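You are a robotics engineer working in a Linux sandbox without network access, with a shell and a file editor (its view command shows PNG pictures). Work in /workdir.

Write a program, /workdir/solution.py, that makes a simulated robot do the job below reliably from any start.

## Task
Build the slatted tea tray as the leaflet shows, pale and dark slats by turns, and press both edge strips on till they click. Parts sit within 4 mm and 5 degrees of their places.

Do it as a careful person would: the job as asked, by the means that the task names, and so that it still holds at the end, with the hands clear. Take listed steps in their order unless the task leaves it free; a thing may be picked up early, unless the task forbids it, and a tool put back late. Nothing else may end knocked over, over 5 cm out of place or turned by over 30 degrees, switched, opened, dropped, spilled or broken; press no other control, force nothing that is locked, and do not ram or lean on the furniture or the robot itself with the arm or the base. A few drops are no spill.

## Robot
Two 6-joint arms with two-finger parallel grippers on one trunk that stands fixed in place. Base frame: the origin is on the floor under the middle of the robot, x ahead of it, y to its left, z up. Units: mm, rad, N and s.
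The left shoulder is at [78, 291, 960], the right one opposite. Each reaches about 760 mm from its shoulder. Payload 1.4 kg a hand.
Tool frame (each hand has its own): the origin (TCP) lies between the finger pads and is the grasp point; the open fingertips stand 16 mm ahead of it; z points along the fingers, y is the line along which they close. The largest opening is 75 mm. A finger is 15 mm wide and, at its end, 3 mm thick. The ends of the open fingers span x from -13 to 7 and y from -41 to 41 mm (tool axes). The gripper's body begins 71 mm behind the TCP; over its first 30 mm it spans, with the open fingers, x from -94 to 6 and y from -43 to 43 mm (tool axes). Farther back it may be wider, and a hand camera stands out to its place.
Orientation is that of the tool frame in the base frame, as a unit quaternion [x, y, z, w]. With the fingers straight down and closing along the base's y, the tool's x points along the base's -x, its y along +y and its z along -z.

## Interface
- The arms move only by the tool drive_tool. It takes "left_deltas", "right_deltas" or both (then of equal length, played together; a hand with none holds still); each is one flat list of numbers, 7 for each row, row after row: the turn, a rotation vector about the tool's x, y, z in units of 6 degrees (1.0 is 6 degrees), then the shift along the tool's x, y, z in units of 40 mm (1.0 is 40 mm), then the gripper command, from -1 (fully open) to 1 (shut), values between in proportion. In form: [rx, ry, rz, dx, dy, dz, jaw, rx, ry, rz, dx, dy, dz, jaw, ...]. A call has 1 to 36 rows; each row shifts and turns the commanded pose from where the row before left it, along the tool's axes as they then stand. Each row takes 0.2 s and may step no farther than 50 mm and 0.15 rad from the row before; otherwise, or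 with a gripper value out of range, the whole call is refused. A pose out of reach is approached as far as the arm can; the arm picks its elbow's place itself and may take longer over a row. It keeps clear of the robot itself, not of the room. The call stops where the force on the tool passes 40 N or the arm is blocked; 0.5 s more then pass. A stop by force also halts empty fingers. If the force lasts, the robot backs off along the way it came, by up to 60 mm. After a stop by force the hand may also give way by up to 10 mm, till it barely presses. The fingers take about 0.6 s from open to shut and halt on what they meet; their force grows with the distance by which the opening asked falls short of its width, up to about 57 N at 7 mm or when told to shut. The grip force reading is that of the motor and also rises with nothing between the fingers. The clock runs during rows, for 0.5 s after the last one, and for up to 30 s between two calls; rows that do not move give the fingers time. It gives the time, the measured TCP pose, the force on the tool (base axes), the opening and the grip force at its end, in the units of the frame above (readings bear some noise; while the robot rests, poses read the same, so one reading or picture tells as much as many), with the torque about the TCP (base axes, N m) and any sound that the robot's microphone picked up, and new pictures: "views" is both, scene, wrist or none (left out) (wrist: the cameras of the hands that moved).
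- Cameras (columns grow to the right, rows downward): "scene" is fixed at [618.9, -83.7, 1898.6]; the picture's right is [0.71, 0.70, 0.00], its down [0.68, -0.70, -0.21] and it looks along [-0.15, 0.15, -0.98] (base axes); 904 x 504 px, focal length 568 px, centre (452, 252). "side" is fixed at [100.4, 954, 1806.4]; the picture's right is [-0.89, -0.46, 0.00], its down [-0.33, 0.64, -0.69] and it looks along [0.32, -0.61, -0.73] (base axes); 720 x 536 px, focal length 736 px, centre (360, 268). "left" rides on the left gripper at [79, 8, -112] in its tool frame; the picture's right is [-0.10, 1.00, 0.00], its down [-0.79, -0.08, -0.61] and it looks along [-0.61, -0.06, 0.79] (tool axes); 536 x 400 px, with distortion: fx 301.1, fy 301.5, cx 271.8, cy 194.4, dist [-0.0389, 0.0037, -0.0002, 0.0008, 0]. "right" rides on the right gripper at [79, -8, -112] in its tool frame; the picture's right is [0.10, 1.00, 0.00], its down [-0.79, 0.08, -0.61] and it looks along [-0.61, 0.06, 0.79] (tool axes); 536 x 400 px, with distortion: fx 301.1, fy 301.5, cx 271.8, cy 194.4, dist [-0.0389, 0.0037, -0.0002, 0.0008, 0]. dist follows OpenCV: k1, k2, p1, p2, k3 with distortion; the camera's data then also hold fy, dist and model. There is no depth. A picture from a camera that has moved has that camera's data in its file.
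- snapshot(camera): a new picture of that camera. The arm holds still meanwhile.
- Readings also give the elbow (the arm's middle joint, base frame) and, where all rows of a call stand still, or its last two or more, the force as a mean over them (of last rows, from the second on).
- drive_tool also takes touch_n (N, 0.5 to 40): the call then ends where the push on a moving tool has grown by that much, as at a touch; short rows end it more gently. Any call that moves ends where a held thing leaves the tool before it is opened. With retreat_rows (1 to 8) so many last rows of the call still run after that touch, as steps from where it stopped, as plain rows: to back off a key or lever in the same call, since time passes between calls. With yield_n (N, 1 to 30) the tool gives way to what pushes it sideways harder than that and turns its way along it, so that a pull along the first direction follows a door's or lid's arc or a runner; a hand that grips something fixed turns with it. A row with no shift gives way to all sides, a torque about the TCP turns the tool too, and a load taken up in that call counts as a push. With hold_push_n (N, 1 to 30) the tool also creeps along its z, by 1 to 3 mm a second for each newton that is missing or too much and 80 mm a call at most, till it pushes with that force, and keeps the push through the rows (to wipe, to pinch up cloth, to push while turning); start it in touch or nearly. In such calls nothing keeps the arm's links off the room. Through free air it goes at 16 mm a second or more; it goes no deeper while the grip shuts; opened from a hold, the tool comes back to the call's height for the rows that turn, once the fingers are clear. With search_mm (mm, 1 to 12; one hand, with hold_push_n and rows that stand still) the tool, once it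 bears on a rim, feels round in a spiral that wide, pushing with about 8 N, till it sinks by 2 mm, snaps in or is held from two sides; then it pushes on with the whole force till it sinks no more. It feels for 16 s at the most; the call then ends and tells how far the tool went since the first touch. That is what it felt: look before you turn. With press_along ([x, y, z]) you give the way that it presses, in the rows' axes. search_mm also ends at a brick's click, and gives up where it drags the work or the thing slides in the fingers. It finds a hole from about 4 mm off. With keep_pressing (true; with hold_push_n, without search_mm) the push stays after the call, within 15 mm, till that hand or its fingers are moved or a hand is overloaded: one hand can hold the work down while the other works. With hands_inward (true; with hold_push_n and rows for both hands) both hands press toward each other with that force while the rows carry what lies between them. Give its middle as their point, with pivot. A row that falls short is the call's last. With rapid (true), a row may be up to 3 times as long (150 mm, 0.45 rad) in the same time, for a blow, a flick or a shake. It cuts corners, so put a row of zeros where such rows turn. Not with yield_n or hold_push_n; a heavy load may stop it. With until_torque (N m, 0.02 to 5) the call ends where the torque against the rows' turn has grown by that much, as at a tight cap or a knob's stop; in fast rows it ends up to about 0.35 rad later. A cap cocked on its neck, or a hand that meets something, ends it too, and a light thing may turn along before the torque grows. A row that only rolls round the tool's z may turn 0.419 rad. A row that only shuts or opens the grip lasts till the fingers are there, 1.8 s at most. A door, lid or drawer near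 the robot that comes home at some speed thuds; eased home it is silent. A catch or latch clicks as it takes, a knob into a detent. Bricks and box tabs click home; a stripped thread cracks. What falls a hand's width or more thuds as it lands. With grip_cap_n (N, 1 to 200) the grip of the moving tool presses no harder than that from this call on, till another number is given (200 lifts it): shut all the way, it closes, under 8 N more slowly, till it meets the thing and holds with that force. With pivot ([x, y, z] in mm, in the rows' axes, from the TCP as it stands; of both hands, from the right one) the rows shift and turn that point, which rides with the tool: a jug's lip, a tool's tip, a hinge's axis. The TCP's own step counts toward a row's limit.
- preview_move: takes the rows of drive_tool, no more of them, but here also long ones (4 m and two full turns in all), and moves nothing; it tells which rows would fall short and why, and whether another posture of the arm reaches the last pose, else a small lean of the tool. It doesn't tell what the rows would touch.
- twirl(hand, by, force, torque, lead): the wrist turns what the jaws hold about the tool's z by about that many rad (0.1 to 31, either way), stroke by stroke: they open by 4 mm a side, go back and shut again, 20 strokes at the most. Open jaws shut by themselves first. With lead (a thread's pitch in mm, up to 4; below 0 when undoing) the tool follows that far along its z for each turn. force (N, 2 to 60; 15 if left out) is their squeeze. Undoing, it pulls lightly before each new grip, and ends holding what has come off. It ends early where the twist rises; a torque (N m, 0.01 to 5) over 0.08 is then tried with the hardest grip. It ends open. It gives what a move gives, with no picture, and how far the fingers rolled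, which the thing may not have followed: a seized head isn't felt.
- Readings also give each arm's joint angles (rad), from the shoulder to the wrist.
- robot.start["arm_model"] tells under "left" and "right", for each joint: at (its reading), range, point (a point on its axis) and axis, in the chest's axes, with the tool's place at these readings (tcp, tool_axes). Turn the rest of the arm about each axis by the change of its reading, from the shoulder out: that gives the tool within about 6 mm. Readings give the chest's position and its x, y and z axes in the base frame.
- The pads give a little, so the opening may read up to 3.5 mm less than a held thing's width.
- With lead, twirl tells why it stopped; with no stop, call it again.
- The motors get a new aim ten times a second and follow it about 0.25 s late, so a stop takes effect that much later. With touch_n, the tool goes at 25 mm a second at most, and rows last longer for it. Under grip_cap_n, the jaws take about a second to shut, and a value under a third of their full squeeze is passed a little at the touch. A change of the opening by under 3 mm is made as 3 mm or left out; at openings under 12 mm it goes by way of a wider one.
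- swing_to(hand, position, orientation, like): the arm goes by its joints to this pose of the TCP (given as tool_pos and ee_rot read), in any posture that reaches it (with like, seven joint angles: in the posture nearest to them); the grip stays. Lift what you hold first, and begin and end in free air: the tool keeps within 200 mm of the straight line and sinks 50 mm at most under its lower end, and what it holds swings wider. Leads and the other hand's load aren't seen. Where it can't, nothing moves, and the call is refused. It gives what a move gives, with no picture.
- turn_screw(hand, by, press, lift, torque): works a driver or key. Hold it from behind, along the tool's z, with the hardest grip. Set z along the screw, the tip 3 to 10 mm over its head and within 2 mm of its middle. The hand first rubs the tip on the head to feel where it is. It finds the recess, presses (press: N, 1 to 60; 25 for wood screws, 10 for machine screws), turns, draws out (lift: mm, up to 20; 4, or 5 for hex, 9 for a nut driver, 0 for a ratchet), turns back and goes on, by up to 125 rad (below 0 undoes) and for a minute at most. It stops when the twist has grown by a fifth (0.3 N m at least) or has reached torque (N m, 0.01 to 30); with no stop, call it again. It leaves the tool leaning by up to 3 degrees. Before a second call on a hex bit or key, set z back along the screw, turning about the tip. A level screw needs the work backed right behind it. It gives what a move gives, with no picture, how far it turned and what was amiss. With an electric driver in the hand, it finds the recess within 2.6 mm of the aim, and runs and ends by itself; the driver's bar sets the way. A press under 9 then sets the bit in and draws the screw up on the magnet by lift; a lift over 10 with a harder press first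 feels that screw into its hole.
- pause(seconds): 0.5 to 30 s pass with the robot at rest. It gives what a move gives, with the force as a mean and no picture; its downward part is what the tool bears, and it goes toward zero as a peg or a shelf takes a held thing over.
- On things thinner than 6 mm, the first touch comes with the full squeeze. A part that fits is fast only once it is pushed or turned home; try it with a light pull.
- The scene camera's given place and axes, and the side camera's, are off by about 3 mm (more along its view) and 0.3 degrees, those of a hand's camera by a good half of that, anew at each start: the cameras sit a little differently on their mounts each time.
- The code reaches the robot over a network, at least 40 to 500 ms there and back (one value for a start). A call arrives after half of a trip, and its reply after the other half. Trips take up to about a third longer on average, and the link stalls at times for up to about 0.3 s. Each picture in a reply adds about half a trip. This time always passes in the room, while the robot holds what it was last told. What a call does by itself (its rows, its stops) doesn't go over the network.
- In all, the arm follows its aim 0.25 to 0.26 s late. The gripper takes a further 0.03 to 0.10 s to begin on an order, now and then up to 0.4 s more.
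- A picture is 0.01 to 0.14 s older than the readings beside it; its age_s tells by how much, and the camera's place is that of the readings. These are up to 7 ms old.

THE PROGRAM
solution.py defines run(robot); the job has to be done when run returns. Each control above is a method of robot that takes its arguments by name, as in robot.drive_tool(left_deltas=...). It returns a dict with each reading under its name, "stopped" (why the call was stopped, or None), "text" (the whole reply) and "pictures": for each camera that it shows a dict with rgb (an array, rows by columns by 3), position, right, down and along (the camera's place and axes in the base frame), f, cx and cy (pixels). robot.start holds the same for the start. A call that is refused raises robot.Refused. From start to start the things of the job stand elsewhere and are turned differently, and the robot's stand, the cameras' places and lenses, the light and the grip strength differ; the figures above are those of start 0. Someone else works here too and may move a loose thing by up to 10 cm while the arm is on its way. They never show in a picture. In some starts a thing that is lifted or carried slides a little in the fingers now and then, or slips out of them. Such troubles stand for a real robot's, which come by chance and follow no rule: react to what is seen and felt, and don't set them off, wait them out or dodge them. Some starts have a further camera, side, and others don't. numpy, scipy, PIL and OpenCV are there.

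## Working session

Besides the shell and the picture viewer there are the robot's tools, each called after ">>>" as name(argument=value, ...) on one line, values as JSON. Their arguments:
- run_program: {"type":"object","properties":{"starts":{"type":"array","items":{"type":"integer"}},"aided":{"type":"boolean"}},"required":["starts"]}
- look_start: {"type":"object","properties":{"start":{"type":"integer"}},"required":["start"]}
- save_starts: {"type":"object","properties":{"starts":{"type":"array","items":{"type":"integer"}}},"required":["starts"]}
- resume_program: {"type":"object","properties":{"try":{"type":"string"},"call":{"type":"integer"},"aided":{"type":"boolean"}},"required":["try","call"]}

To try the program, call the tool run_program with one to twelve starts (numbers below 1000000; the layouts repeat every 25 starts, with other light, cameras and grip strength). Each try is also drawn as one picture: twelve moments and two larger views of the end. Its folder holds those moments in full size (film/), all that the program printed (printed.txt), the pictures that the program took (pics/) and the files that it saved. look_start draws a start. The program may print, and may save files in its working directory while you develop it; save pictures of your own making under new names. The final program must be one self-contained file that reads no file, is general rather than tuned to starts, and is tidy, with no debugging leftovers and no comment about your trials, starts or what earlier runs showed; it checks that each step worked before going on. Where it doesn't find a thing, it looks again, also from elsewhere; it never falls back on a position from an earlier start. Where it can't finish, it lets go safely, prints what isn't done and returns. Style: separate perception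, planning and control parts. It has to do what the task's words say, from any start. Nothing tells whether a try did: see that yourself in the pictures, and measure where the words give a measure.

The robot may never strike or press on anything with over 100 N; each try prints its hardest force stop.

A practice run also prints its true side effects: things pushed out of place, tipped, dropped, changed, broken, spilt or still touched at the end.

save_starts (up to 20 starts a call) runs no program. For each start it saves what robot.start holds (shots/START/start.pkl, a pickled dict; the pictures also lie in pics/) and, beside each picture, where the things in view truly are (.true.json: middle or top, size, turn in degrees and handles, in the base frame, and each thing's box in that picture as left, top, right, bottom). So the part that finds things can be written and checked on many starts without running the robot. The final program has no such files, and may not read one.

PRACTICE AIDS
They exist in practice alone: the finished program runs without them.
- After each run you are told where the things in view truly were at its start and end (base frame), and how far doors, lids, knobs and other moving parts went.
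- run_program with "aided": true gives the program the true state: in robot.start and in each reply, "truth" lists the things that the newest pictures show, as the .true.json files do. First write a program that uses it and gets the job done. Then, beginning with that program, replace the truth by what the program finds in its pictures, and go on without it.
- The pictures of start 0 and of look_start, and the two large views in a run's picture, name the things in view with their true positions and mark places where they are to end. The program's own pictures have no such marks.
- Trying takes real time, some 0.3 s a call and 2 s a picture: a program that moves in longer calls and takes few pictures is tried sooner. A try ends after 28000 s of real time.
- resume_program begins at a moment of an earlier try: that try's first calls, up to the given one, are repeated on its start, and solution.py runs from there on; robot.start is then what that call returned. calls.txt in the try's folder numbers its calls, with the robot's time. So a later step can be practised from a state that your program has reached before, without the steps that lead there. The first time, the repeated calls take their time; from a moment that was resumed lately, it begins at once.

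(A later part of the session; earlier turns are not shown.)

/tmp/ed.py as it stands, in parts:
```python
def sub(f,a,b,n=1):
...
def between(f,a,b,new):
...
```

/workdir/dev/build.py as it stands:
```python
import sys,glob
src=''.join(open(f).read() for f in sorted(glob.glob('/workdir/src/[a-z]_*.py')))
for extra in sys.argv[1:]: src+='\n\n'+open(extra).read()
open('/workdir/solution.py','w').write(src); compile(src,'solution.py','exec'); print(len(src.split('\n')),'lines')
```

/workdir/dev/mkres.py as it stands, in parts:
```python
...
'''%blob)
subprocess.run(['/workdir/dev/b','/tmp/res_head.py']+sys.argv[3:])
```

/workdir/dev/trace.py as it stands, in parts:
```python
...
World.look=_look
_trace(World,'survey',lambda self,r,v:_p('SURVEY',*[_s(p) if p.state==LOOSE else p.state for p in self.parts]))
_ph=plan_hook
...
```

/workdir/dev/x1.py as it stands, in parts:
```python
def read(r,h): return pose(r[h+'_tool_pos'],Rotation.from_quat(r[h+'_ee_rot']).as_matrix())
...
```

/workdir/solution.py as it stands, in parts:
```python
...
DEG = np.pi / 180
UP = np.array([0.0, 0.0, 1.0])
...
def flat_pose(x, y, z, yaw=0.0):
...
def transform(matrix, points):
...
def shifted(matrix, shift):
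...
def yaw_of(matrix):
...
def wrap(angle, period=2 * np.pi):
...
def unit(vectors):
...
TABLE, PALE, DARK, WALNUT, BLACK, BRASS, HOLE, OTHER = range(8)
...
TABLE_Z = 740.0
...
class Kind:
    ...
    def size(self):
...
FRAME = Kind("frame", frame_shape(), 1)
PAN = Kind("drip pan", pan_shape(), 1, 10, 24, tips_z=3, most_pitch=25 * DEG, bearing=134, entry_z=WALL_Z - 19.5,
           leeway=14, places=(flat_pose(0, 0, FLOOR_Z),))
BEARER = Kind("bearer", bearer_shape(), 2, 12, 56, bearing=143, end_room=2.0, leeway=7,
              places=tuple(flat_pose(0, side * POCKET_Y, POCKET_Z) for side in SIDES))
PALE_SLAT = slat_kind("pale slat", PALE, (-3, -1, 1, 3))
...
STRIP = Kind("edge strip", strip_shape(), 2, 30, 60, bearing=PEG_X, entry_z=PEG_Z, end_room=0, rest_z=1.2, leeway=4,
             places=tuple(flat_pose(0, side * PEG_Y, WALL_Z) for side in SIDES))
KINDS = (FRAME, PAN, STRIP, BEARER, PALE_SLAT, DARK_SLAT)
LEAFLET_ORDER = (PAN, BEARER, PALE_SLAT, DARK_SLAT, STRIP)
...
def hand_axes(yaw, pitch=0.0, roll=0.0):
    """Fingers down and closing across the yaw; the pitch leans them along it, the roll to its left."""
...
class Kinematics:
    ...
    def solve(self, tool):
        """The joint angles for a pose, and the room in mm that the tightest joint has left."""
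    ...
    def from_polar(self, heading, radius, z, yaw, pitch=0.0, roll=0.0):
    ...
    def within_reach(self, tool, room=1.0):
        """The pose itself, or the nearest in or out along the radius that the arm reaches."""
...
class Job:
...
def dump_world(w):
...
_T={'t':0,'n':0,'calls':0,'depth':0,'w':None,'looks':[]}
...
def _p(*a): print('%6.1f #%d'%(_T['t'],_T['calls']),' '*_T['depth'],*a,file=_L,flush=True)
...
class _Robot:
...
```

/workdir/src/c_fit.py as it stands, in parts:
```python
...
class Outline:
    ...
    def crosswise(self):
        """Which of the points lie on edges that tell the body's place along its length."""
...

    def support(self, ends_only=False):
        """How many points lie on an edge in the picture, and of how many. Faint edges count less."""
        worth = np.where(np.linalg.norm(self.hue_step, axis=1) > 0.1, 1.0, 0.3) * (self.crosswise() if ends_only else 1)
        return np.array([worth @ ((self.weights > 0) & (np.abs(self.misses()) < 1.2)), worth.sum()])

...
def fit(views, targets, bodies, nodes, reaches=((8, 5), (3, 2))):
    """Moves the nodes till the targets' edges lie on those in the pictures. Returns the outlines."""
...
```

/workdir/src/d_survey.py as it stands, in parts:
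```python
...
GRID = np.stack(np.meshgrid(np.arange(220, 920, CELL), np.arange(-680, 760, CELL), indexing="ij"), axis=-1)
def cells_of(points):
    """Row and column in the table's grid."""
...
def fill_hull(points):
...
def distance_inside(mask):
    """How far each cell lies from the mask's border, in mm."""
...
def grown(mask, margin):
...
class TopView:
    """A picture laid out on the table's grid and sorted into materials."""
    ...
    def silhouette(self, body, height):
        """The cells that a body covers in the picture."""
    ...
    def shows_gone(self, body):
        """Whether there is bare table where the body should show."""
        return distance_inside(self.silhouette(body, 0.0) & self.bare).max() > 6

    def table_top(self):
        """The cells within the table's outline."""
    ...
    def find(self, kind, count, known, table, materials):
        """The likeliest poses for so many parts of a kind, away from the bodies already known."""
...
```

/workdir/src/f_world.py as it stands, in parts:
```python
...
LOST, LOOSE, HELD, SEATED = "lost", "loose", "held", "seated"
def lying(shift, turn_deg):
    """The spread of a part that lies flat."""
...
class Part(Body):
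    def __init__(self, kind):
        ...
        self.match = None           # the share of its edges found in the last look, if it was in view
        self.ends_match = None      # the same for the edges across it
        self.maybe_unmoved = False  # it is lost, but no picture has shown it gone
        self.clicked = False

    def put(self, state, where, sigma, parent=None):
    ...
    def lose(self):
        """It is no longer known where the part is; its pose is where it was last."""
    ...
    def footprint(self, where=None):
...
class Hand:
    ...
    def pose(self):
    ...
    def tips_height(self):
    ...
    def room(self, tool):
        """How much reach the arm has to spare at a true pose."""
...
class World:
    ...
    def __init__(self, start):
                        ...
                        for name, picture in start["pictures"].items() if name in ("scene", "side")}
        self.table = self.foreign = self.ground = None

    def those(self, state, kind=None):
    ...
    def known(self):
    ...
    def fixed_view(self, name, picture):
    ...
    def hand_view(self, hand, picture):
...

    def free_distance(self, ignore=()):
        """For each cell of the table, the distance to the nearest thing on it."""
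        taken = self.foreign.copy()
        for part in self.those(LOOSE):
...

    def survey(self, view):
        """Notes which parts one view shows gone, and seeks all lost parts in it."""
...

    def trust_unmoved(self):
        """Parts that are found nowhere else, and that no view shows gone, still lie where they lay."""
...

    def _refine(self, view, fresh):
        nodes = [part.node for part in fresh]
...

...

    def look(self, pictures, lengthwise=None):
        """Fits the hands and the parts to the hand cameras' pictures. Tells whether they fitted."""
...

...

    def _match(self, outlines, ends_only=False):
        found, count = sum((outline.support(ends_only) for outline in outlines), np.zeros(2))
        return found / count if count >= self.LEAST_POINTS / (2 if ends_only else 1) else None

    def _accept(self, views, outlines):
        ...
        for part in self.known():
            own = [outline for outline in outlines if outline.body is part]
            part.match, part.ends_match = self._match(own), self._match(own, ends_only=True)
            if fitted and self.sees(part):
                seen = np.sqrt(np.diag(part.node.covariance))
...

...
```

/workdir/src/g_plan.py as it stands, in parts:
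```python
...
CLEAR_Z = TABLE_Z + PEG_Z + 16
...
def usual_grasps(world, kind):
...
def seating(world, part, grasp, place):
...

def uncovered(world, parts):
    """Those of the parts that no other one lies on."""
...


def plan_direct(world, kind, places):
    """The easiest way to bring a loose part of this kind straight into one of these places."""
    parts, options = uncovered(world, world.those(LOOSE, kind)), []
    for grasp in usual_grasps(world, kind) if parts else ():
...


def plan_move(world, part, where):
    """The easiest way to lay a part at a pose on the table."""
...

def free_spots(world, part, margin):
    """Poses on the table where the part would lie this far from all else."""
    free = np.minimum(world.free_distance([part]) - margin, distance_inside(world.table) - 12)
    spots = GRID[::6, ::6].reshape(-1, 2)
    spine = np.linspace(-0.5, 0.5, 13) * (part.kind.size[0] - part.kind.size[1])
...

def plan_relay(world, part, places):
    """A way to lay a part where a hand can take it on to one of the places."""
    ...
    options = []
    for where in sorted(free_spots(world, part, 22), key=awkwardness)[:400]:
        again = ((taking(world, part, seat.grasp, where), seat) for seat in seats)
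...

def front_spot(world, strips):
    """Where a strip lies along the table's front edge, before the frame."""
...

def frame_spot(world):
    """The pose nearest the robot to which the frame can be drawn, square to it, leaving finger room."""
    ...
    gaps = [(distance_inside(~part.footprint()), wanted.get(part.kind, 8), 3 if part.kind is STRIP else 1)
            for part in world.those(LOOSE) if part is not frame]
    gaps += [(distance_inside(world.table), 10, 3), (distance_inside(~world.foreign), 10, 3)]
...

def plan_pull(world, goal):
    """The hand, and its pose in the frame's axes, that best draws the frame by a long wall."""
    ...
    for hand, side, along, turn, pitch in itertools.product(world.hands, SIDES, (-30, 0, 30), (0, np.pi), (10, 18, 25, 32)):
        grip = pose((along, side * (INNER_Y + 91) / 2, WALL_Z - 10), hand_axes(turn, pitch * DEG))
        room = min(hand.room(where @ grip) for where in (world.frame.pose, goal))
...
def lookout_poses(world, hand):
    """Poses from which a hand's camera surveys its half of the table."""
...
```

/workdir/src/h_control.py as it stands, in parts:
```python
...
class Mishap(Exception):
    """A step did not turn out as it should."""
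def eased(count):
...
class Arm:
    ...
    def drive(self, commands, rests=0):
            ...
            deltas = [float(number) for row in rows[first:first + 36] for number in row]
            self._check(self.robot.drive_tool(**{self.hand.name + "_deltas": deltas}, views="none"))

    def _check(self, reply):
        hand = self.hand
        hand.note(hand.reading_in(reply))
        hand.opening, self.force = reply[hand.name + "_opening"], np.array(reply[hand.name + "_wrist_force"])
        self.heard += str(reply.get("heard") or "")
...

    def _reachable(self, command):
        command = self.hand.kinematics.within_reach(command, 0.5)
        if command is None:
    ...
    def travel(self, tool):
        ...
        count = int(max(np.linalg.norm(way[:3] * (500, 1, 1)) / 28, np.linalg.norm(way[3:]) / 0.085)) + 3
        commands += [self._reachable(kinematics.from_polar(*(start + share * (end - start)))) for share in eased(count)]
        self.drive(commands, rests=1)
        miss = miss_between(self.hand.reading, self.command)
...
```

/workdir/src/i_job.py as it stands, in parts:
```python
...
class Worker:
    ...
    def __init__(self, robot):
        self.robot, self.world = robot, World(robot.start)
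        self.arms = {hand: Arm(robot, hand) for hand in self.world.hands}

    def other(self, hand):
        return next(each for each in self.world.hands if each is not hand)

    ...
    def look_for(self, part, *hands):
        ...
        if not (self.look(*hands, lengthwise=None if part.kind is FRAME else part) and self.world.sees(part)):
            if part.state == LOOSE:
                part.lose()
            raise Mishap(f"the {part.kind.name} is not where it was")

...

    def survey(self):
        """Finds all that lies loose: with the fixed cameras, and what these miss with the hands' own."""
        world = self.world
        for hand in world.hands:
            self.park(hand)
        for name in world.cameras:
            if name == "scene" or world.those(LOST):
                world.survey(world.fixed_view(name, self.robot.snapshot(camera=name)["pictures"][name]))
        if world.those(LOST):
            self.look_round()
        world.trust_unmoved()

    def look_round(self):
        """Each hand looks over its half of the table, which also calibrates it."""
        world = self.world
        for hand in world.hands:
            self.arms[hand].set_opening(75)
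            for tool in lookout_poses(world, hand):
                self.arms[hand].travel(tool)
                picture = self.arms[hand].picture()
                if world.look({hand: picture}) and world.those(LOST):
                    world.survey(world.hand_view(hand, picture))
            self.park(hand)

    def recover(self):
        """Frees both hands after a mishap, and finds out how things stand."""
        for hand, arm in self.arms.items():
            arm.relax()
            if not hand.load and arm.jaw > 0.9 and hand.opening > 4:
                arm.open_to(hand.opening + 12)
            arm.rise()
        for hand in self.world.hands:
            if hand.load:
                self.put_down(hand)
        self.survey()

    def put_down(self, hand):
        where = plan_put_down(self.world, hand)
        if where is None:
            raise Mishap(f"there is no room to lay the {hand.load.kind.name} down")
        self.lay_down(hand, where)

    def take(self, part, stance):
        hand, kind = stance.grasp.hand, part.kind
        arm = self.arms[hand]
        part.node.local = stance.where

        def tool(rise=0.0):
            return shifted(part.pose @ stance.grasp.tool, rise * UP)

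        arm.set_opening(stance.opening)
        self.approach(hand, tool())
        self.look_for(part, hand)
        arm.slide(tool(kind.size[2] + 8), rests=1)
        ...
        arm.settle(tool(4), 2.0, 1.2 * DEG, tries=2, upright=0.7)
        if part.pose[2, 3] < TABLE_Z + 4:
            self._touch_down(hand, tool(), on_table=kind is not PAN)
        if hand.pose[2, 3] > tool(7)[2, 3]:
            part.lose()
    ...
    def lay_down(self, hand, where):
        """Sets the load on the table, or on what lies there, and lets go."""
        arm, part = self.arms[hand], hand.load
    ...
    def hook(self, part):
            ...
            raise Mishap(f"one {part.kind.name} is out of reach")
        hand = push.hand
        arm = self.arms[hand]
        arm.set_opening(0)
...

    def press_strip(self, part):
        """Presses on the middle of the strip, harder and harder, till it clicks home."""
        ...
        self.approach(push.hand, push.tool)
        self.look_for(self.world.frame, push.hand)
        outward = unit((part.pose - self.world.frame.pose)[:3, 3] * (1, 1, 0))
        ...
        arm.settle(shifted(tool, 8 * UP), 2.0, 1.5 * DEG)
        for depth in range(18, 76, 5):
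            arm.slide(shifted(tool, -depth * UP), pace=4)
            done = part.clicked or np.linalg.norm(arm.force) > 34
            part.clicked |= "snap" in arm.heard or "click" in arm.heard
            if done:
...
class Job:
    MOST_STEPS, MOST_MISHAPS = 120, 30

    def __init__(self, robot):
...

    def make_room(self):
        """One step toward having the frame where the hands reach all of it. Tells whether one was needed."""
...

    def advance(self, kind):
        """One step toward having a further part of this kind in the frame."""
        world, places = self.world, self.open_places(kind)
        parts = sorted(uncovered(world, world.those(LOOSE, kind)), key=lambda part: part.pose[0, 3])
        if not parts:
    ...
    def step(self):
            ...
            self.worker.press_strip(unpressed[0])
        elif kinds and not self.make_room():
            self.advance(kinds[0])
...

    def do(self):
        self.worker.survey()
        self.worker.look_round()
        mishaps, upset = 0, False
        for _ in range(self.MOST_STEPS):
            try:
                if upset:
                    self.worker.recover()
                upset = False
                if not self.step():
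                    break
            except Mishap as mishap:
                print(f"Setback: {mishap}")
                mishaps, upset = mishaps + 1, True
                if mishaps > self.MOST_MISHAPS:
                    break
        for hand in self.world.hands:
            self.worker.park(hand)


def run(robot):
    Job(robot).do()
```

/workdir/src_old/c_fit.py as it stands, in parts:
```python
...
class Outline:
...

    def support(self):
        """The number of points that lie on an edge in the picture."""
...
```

View /tmp/m.jpg

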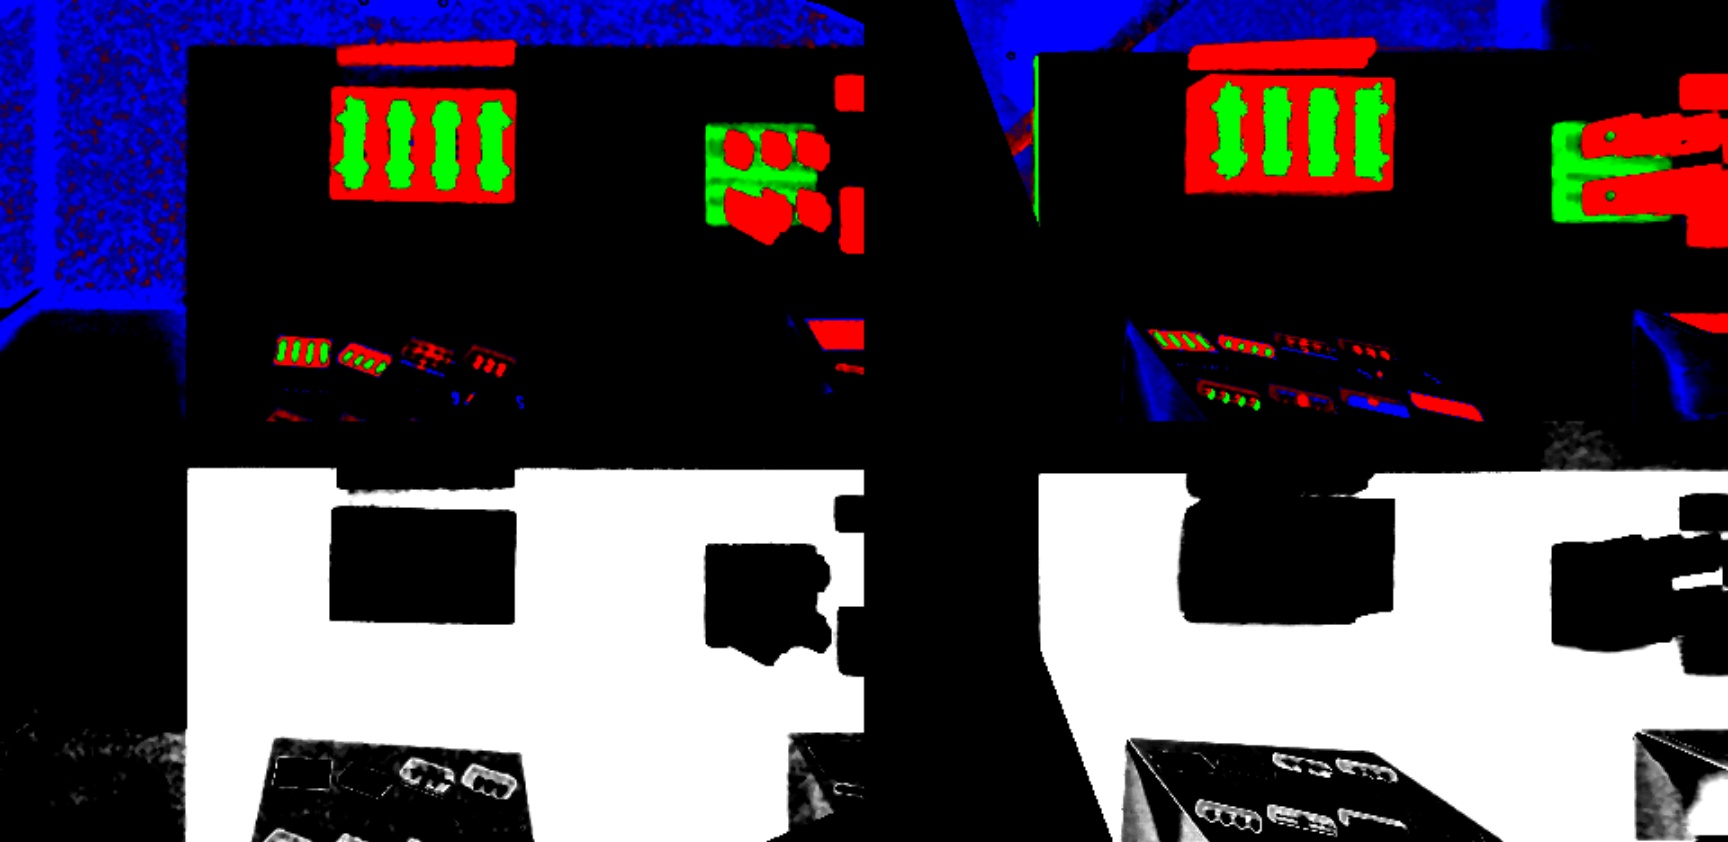

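```bash
cd /workdir; cp -r src /tmp/src_017; cat dev/ed.py; cat > /tmp/e1.py <<'EOF'
import sys; sys.path.insert(0,'/workdir/dev'); from ed import *
F='/workdir/src/f_world.py'
between(F,'    def survey(self, view):','    def trust_unmoved','''    def survey(self, views):
        """Notes which parts the views show gone, and then seeks all lost parts in them."""
        for view in views if self.known() else ():
            top = self._aligned(view)
            for part in self.parts:
                if (part.state == LOOSE or part.state == LOST and part.maybe_unmoved) and top.shows_gone(part):
                    part.lose()
                    part.maybe_unmoved = False
        self.seek(views)

    def seek(self, views):
        for view in views:
            if view.node is self.cameras["scene"]:
                self.overview = TopView(view)
                self.table = self.overview.table_top() if self.table is None else self.table
            if self.those(LOST):
                self._find_lost(self._aligned(view))
            self._map_table()

    def _aligned(self, view):
        """The view from above, with a fixed camera's place corrected by the parts that are known."""
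        if view.node.parent is None:
            fit([view], self.known(), self.known(), [view.node], ((9, 6), (4, 2)))
        return TopView(view)

    def _find_lost(self, top):
        fresh = []
        for kind in KINDS:
            lost = self.those(LOST, kind)
            materials = (WALNUT, PALE, BLACK) if kind is FRAME and self.those(SEATED) else (kind.material,)
            for part, where in zip(lost, top.find(kind, len(lost), self.known(), self.table, materials) if lost else ()):
                yaw = yaw_of(part.pose) + wrap(yaw_of(where) - yaw_of(part.pose), np.pi)
                part.put(LOOSE, flat_pose(*where[:3, 3], yaw), lying(5, 3))
                fresh.append(part)
        if fresh:
            fit([top.view], self.known(), self.known(), [part.node for part in fresh], ((6, 4), (3, 2)))
        for part in fresh:
            part.sigma = lying(2, 1.5)

    def _map_table(self):
        """What the last overview shows on the table besides the kit's parts is foreign."""
        top = self.overview
        explained = np.any([grown(top.silhouette(part, 0.0), 12) for part in self.known()] + [top.bare], axis=0)
        self.foreign &= grown(distance_inside(~explained & (distance_inside(self.table) > 12)) > 5, 8)
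        self.ground = (distance_inside(self.table) > 6) & ~self.foreign

''')
between(F,'    def _refine(self, view, fresh):','    def look(self','')
sub(F,'        self.table = self.foreign = self.ground = None\n','        self.overview = self.table = self.ground = None\n        self.foreign = np.ones(GRID.shape[:2], bool)\n')
sub(F,'        self.ends_match = None      # the same for the edges across it\n','')
sub(F,'''    def _match(self, outlines, ends_only=False):
        found, count = sum((outline.support(ends_only) for outline in outlines), np.zeros(2))
        return found / count if count >= self.LEAST_POINTS / (2 if ends_only else 1) else None''','''    def _match(self, outlines):
        found, count = sum((outline.support() for outline in outlines), np.zeros(2))
        return found / count if count >= self.LEAST_POINTS else None''')
sub(F,'''            own = [outline for outline in outlines if outline.body is part]
            part.match, part.ends_match = self._match(own), self._match(own, ends_only=True)
''','''            part.match = self._match([outline for outline in outlines if outline.body is part])
''')
F='/workdir/src/c_fit.py'
sub(F,'def support(self, ends_only=False):','def support(self):')
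sub(F,' * (self.crosswise() if ends_only else 1)','')
sub('/workdir/src/d_survey.py','.max() > 6\n\n    def table_top','.max() > 7\n\n    def table_top')

F='/workdir/src/g_plan.py'
between(F,'def uncovered(world, parts):','def plan_direct','')
sub(F,'parts, options = uncovered(world, world.those(LOOSE, kind)), []','parts, options = world.those(LOOSE, kind), []')
sub(F,'''def free_spots(world, part, margin):
    """Poses on the table where the part would lie this far from all else."""
    free = np.minimum(world.free_distance([part]) - margin, distance_inside(world.table) - 12)
''','''def free_spots(world, part, margin, reserved=False):
    """Poses on the table where the part would lie this far from all else, and from reserved cells."""
    free = np.minimum(world.free_distance([part], reserved) - margin, distance_inside(world.table) - 12)
''')
sub(F,'''def plan_relay(world, part, places):''','''def plan_relay(world, part, places, reserved=False):''')
sub(F,'free_spots(world, part, 22), key','free_spots(world, part, 22, reserved), key')
between(F,'def front_spot(world, strips):','def frame_spot','''def front_spot(world, strip):
    """The pose nearest the robot at which a strip can lie before the frame, leaving finger room."""
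    free = np.minimum(world.free_distance([strip]) - 14, distance_inside(world.table) - 9)
    spine = np.c_[np.zeros(19), np.linspace(-130, 130, 19)]
    sideways = sorted(np.arange(-60, 61, 10), key=abs)
    for x, shift in itertools.product(np.arange(GRID[0, 0, 0], strip.pose[0, 3] - 8, 2.0), sideways):
        y = world.frame.pose[1, 3] + shift
        if free[cells_of(spine + (x, y))].min() > STRIP.size[1] / 2:
            return flat_pose(x, y, TABLE_Z, 90 * DEG)
    return None


''')
sub(F,'def frame_spot(world):','def frame_spot(world, ignore=()):')
sub(F,'for part in world.those(LOOSE) if part is not frame]','for part in world.those(LOOSE) if part is not frame and part not in ignore]')
sub(F,'''def plan_pull(world, goal):''','''def frame_way(world, goal):
    """The cells over which the frame passes on its way to a goal."""
    return fill_hull(np.vstack([transform(where, FRAME.shape.bounds.corners) for where in (world.frame.pose, goal)]))


def easily_seated(world, part, places):
    """Whether the hands reach all these places with room to spare."""
    def easy(place):
        seats = (seating(world, part, grasp, place) for grasp in usual_grasps(world, part.kind))
        return any(seat.cost < 0.3 for seat in seats if seat)

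    return all(map(easy, places))


def plan_pull(world, goal):''')
sub(F,'WALL_Z - 10), hand_axes(turn','WALL_Z - 1), hand_axes(turn')
F='/workdir/src/f_world.py'
sub(F,'''    def free_distance(self, ignore=()):
        """For each cell of the table, the distance to the nearest thing on it."""
        taken = self.foreign.copy()''','''    def free_distance(self, ignore=(), reserved=False):
        """For each cell of the table, the distance to the nearest thing on it or reserved cell."""
        taken = self.foreign | reserved''')

F='/workdir/src/h_control.py'
sub(F,'''    def _reachable(self, command):
        command = self.hand.kinematics.within_reach(command, 0.5)''','''    def _reachable(self, command, room=0.5):
        command = self.hand.kinematics.within_reach(command, room)''')
sub(F,'''        commands += [self._reachable(kinematics.from_polar(*(start + share * (end - start)))) for share in eased(count)]
''','''        room = min(0.5, kinematics.solve(self.command)[1] - 1)
        commands += [self._reachable(kinematics.from_polar(*(start + share * (end - start))), room)
                     for share in eased(count)]
''')
sub(F,'''            self._check(self.robot.drive_tool(**{self.hand.name + "_deltas": deltas}, views="none"))
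''','''            try:
                self._check(self.robot.drive_tool(**{self.hand.name + "_deltas": deltas}, views="none"))
            except self.robot.Refused as refusal:
                self.command = self.hand.reading
                raise Mishap(f"{self.hand.name} arm: {refusal}") from refusal
''')

F='/workdir/src/i_job.py'
between(F,'    def survey(self):','    def recover(self):','''    def survey(self):
        """Finds all that lies loose: with the fixed cameras, and what these miss with the hands' own."""
        world = self.world
        for hand in world.hands:
            self.park(hand)
        world.survey([world.fixed_view(name, self.robot.snapshot(camera=name)["pictures"][name])
                      for name in world.cameras])
        if world.those(LOST) or not self.calibrated:
            self.look_round()
        world.trust_unmoved()

    def look_round(self):
        """Each hand looks over its half of the table, which also calibrates it."""
        world = self.world
        for hand in world.hands:
            self.arms[hand].set_opening(75)
            for tool in lookout_poses(world, hand):
                self.arms[hand].travel(tool)
                picture = self.arms[hand].picture()
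                if (world.look({hand: picture}) or self.calibrated) and world.those(LOST):
                    world.seek([world.hand_view(hand, picture)])
            self.park(hand)
        self.calibrated = True

''')
sub(F,'''for hand in self.world.hands}

    def other''','''for hand in self.world.hands}
        self.calibrated = False

    def other''')
sub(F,'''            if part.state == LOOSE:
                part.lose()
            raise''','''            (part if part.state == LOOSE else self.world.frame).lose()
            raise''')
sub(F,'''        if part.pose[2, 3] < TABLE_Z + 4:
            self._touch_down(hand, tool(), on_table=kind is not PAN)
''','''        self._touch_down(hand, tool(), on_table=kind is not PAN)
''')
sub(F,'"""Sets the load on the table, or on what lies there, and lets go."""','"""Sets the load on the table and lets go."""')
between(F,'        hand = push.hand\n','    def press_strip','''        hand, planned = push.hand, part.pose
        arm = self.arms[hand]

        def tool(rise):
            return shifted(push.tool, (part.pose - planned)[:3, 3] + rise * UP)

        arm.set_opening(0)
        self.approach(hand, tool(0))
        for rise in (35, 18):
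            self.look_for(part, hand)
            arm.slide(tool(rise), pace=8, rests=2)
        arm.settle(tool(18), 2.0, 1.5 * DEG)
        arm.trim[2] = -3.5
        arm.slide(tool(-8), pace=5, rests=1)
        arm.slide(shifted(tool(-8), push.shift), pace=6)
        part.lose()
        arm.slide(shifted(hand.pose, -6 * unit(push.shift) + 25 * UP))
        self.survey()

''')
sub(F,'self.look_for(self.world.frame, push.hand)','self.look_for(part, push.hand)')
sub(F,'''        for depth in range(18, 76, 5):
            arm.slide(shifted(tool, -depth * UP), pace=4)
            done = part.clicked or np.linalg.norm(arm.force) > 34
''','''        for depth in range(24, 140, 6):
            arm.slide(shifted(tool, -depth * UP), pace=4)
            done = part.clicked or arm.force[2] > 32
''')
between(F,'    def make_room(self):','    def advance(self, kind):','''    def make_room(self, kind):
        """One step toward having the frame where the hands reach all of it. Tells whether one was taken.

        The strips that lie before the frame are laid aside. While there is no room for that, the
        first parts go in where the frame stands, or else the strips and the frame close up.
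        """
        world, worker, x = self.world, self.worker, self.world.frame.pose[0, 3]
        strips = sorted(world.those(LOOSE, STRIP), key=lambda part: part.pose[0, 3])
        if x < self.NEAR_ENOUGH or self.pulls >= self.MOST_PULLS or world.those(SEATED, PALE_SLAT):
            return False
        way = frame_way(world, frame_spot(world, strips))
        strips = [strip for strip in strips if (strip.footprint() & grown(way, 16)).any()]
        for strip in reversed(strips):
            transfer = plan_relay(world, strip, self.open_places(STRIP), way)
            if transfer and transfer.leave.cost < 0.5:
                worker.carry_out(transfer)
                return True
        parts = world.those(LOOSE, kind)
        if strips and kind in (PAN, BEARER) and parts and easily_seated(world, parts[0], self.open_places(kind)):
            return False
        goal = frame_spot(world)
        for strip in strips if goal[0, 3] > self.NEAR_FOR_PAN else ():
            spot = front_spot(world, strip)
            transfer = None if spot is None else plan_move(world, strip, spot)
            if transfer:
                worker.carry_out(transfer)
                return True
        if goal[0, 3] > x - 15:
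            return False
        self.pulls += 1
        worker.pull_frame(goal)
        return True

''')
sub(F,'    MOST_STEPS, MOST_MISHAPS = 120, 30\n','    MOST_STEPS, MOST_MISHAPS, MOST_PULLS = 120, 30, 6\n    NEAR_ENOUGH, NEAR_FOR_PAN = 465, 505        # of the frame\'s middle, ahead of the robot\n')
sub(F,'sorted(uncovered(world, world.those(LOOSE, kind)), key','sorted(world.those(LOOSE, kind), key')
sub(F,'not self.make_room():','not self.make_room(kinds[0]):')
between(F,'    def do(self):','def run(robot)','''    def do(self):
        mishaps, action = 0, self.worker.survey
        for _ in range(self.MOST_STEPS):
            try:
                if action:
                    action()
                action = None
                if not self.step():
                    break
            except Mishap as mishap:
                print(f"Setback: {mishap}")
                mishaps, action = mishaps + 1, self.worker.recover
                if mishaps > self.MOST_MISHAPS:
                    break
        self.worker.withdraw()
        self.report()

    def report(self):
        undone = [f"{len(self.open_places(kind))} x {kind.name} not in place"
                  for kind in LEAFLET_ORDER if self.open_places(kind)]
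        undone += ["edge strip not clicked home" for part in self.world.those(SEATED, STRIP) if not part.clicked]
        print("Not done: " + "; ".join(undone) if undone else "The tray is built.")


''')
between(F,'    def recover(self):','    def put_down','''    def recover(self):
        """Frees both hands after a mishap, and finds out how things stand."""
        for hand in self.world.hands:
            self._back_off(hand)
        for hand in self.world.hands:
            if hand.load:
                self.put_down(hand)
        self.survey()

    def _back_off(self, hand):
        arm = self.arms[hand]
        arm.relax()
        if not hand.load and arm.jaw > 0.9 and hand.opening > 4:
            arm.open_to(hand.opening + 12)
        arm.rise()

    def withdraw(self):
        """Ends with the hands empty and clear of the work, as far as that can be done."""
        for hand, _ in itertools.product(self.world.hands, range(2)):
            try:
                if hand.load or hand.tips_height() < CLEAR_Z - TABLE_Z:
                    self._back_off(hand)
                if hand.load:
                    self.put_down(hand)
                self.park(hand)
            except Mishap as mishap:
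                print(f"Setback: {mishap}")

''')
EOF
python3 /tmp/e1.py; sed -i "s/if lw: line+=.*/if lw: line+=' M%s'%('-' if lw.match is None else '%d'%(lw.match*100))/; s/_trace(World,'survey',/_trace(World,'seek',/" dev/trace.py; dev/b; python3 -m pyflakes solution.py | head; cat dev/mkres.py dev/b
```

```text
def sub(f,a,b,n=1):
    f='/workdir/'+f
    s=open(f).read(); assert s.count(a)>=1,(f,a); open(f,'w').write(s.replace(a,b) if n==0 else s.replace(a,b,n))
def between(f,a,b,new):
    "replace from start of a up to (not including) b"
    f='/workdir/'+f
    s=open(f).read(); i=s.index(a); j=len(s) if b is None else s.index(b,i+1); open(f,'w').write(s[:i]+new+s[j:])
2246 lines
# mkres.py run look|end extra.py : builds a solution that resumes with the recorded state
import sys,glob,pickle,base64,zlib,subprocess
d=glob.glob('/workdir/runs/%s*'%sys.argv[1])[0]
start,looks,end=pickle.load(open(d+'/looks.pkl','rb'))
st=end if sys.argv[2]=='end' else looks[int(sys.argv[2])-1][0]
start=dict(start); start['pictures']={k:dict(p,rgb=None) for k,p in start['pictures'].items()}
blob=base64.b64encode(zlib.compress(pickle.dumps((start,st)))).decode()
open('/tmp/res_head.py','w').write('''
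import base64,zlib
def resumed(robot):
    start,st=pickle.loads(zlib.decompress(base64.b64decode("%s")))
    now=robot.start; robot=_Robot(robot); robot.start=start
    job=Job(robot); load_world(job.world,st)
    now=robot.pause(seconds=0.5)
    for h,a in job.worker.arms.items():
        h.note(h.reading_in(now)); a.command=h.reading; h.opening=now[h.name+'_opening']; a.set_opening(0 if h.load else h.opening)
    return job
def run(robot):
    job=resumed(robot)
    try: go(job)
    except Exception as e: _p(traceback.format_exc()); print('EXC',repr(e))
    pickle.dump((job.worker.robot.start,_T['looks'],dump_world(job.world)),open('looks.pkl','wb'))
'''%blob)
subprocess.run(['/workdir/dev/b','/tmp/res_head.py']+sys.argv[3:])
#!/bin/bash
cd /workdir; python3 dev/build.py dev/state.py dev/trace.py $@; python3 -m pyflakes solution.py 2>/dev/null | grep -v redefin | headTraceback (most recent call last):
  File "/tmp/e1.py", line 3, in <module>
    between(F,'    def survey(self, view):','    def trust_unmoved','''    def survey(self, views):
    ~~~~~~~^^^^^^^^^^^^^^^^^^^^^^^^^^^^^^^^^^^^^^^^^^^^^^^^^^^^^^^^^^^^^^^^^^^^^^^^^^^^^^^^^^^^^^^^
            """Notes which parts the views show gone, and then seeks all lost parts in them."""
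            ^^^^^^^^^^^^^^^^^^^^^^^^^^^^^^^^^^^^^^^^^^^^^^^^^^^^^^^^^^^^^^^^^^^^^^^^^^^^^^^^^^^
    ...<43 lines>...
    
    
    ''')
    ^^^^
  File "/workdir/dev/ed.py", line 7, in between
    s=open(f).read(); i=s.index(a); j=len(s) if b is None else s.index(b,i+1); open(f,'w').write(s[:i]+new+s[j:])
      ~~~~^^^
FileNotFoundError: [Errno 2] No such file or directory: '/workdir//workdir/src/f_world.py'
python3.13: No module named pyflakes
```

```bash
cd /workdir; sed -i "s#'/workdir/src/#'src/#g" /tmp/e1.py; python3 /tmp/e1.py; cat > dev/x_survey.py <<'EOF'
def run(robot):
    job=Job(_Robot(robot)); w=job.world
    try: job.worker.survey()
    except Exception as e: _p(traceback.format_exc()); print('EXC',repr(e))
    pickle.dump((robot.start,_T['looks'],dump_world(w)),open('looks.pkl','wb'))
    print([p.kind.name for p in w.those(LOST)])
EOF
dev/b dev/x_survey.py; cat > dev/lint.py <<'EOF'
import ast,sys,re,builtins
src=open('/workdir/solution.py').read(); tree=ast.parse(src)
defs=set()
for n in ast.walk(tree):
    if isinstance(n,(ast.FunctionDef,ast.ClassDef)): defs.add(n.name)
    if isinstance(n,ast.Name) and isinstance(n.ctx,ast.Store): defs.add(n.id)
    if isinstance(n,ast.Attribute) and isinstance(n.ctx,ast.Store): defs.add(n.attr)
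    if isinstance(n,ast.arg): defs.add(n.arg)
    if isinstance(n,ast.alias): defs.add(n.asname or n.name)
    if isinstance(n,ast.ExceptHandler) and n.name: defs.add(n.name)
loads={n.id for n in ast.walk(tree) if isinstance(n,ast.Name) and isinstance(n.ctx,ast.Load)}
attrs={n.attr for n in ast.walk(tree) if isinstance(n,ast.Attribute) and isinstance(n.ctx,ast.Load)}
print('unused',sorted(defs-loads-attrs)); print('undefined',sorted(loads-defs-set(dir(builtins))))
for f in ast.walk(tree):
    if isinstance(f,ast.FunctionDef):
        st={n.id for n in ast.walk(f) if isinstance(n,ast.Name) and isinstance(n.ctx,ast.Store)}|{a.arg for a in f.args.args}
        ld={n.id for n in ast.walk(f) if isinstance(n,ast.Name) and isinstance(n.ctx,ast.Load)}
        if st-ld-{'_','self'}: print(f.name,st-ld-{'_','self'})
print('long',[k+1 for k,l in enumerate(src.split('\n')) if len(l)>120])
EOF
python3 dev/build.py; python3 dev/lint.py; dev/b dev/x_survey.py
```

```text
2313 lines
2175 lines
unused ['_', '__len__', 'run']
undefined []
long [503, 509, 705, 781, 1074, 1359, 1433, 1501, 1533, 1577, 1940]
2313 lines
```

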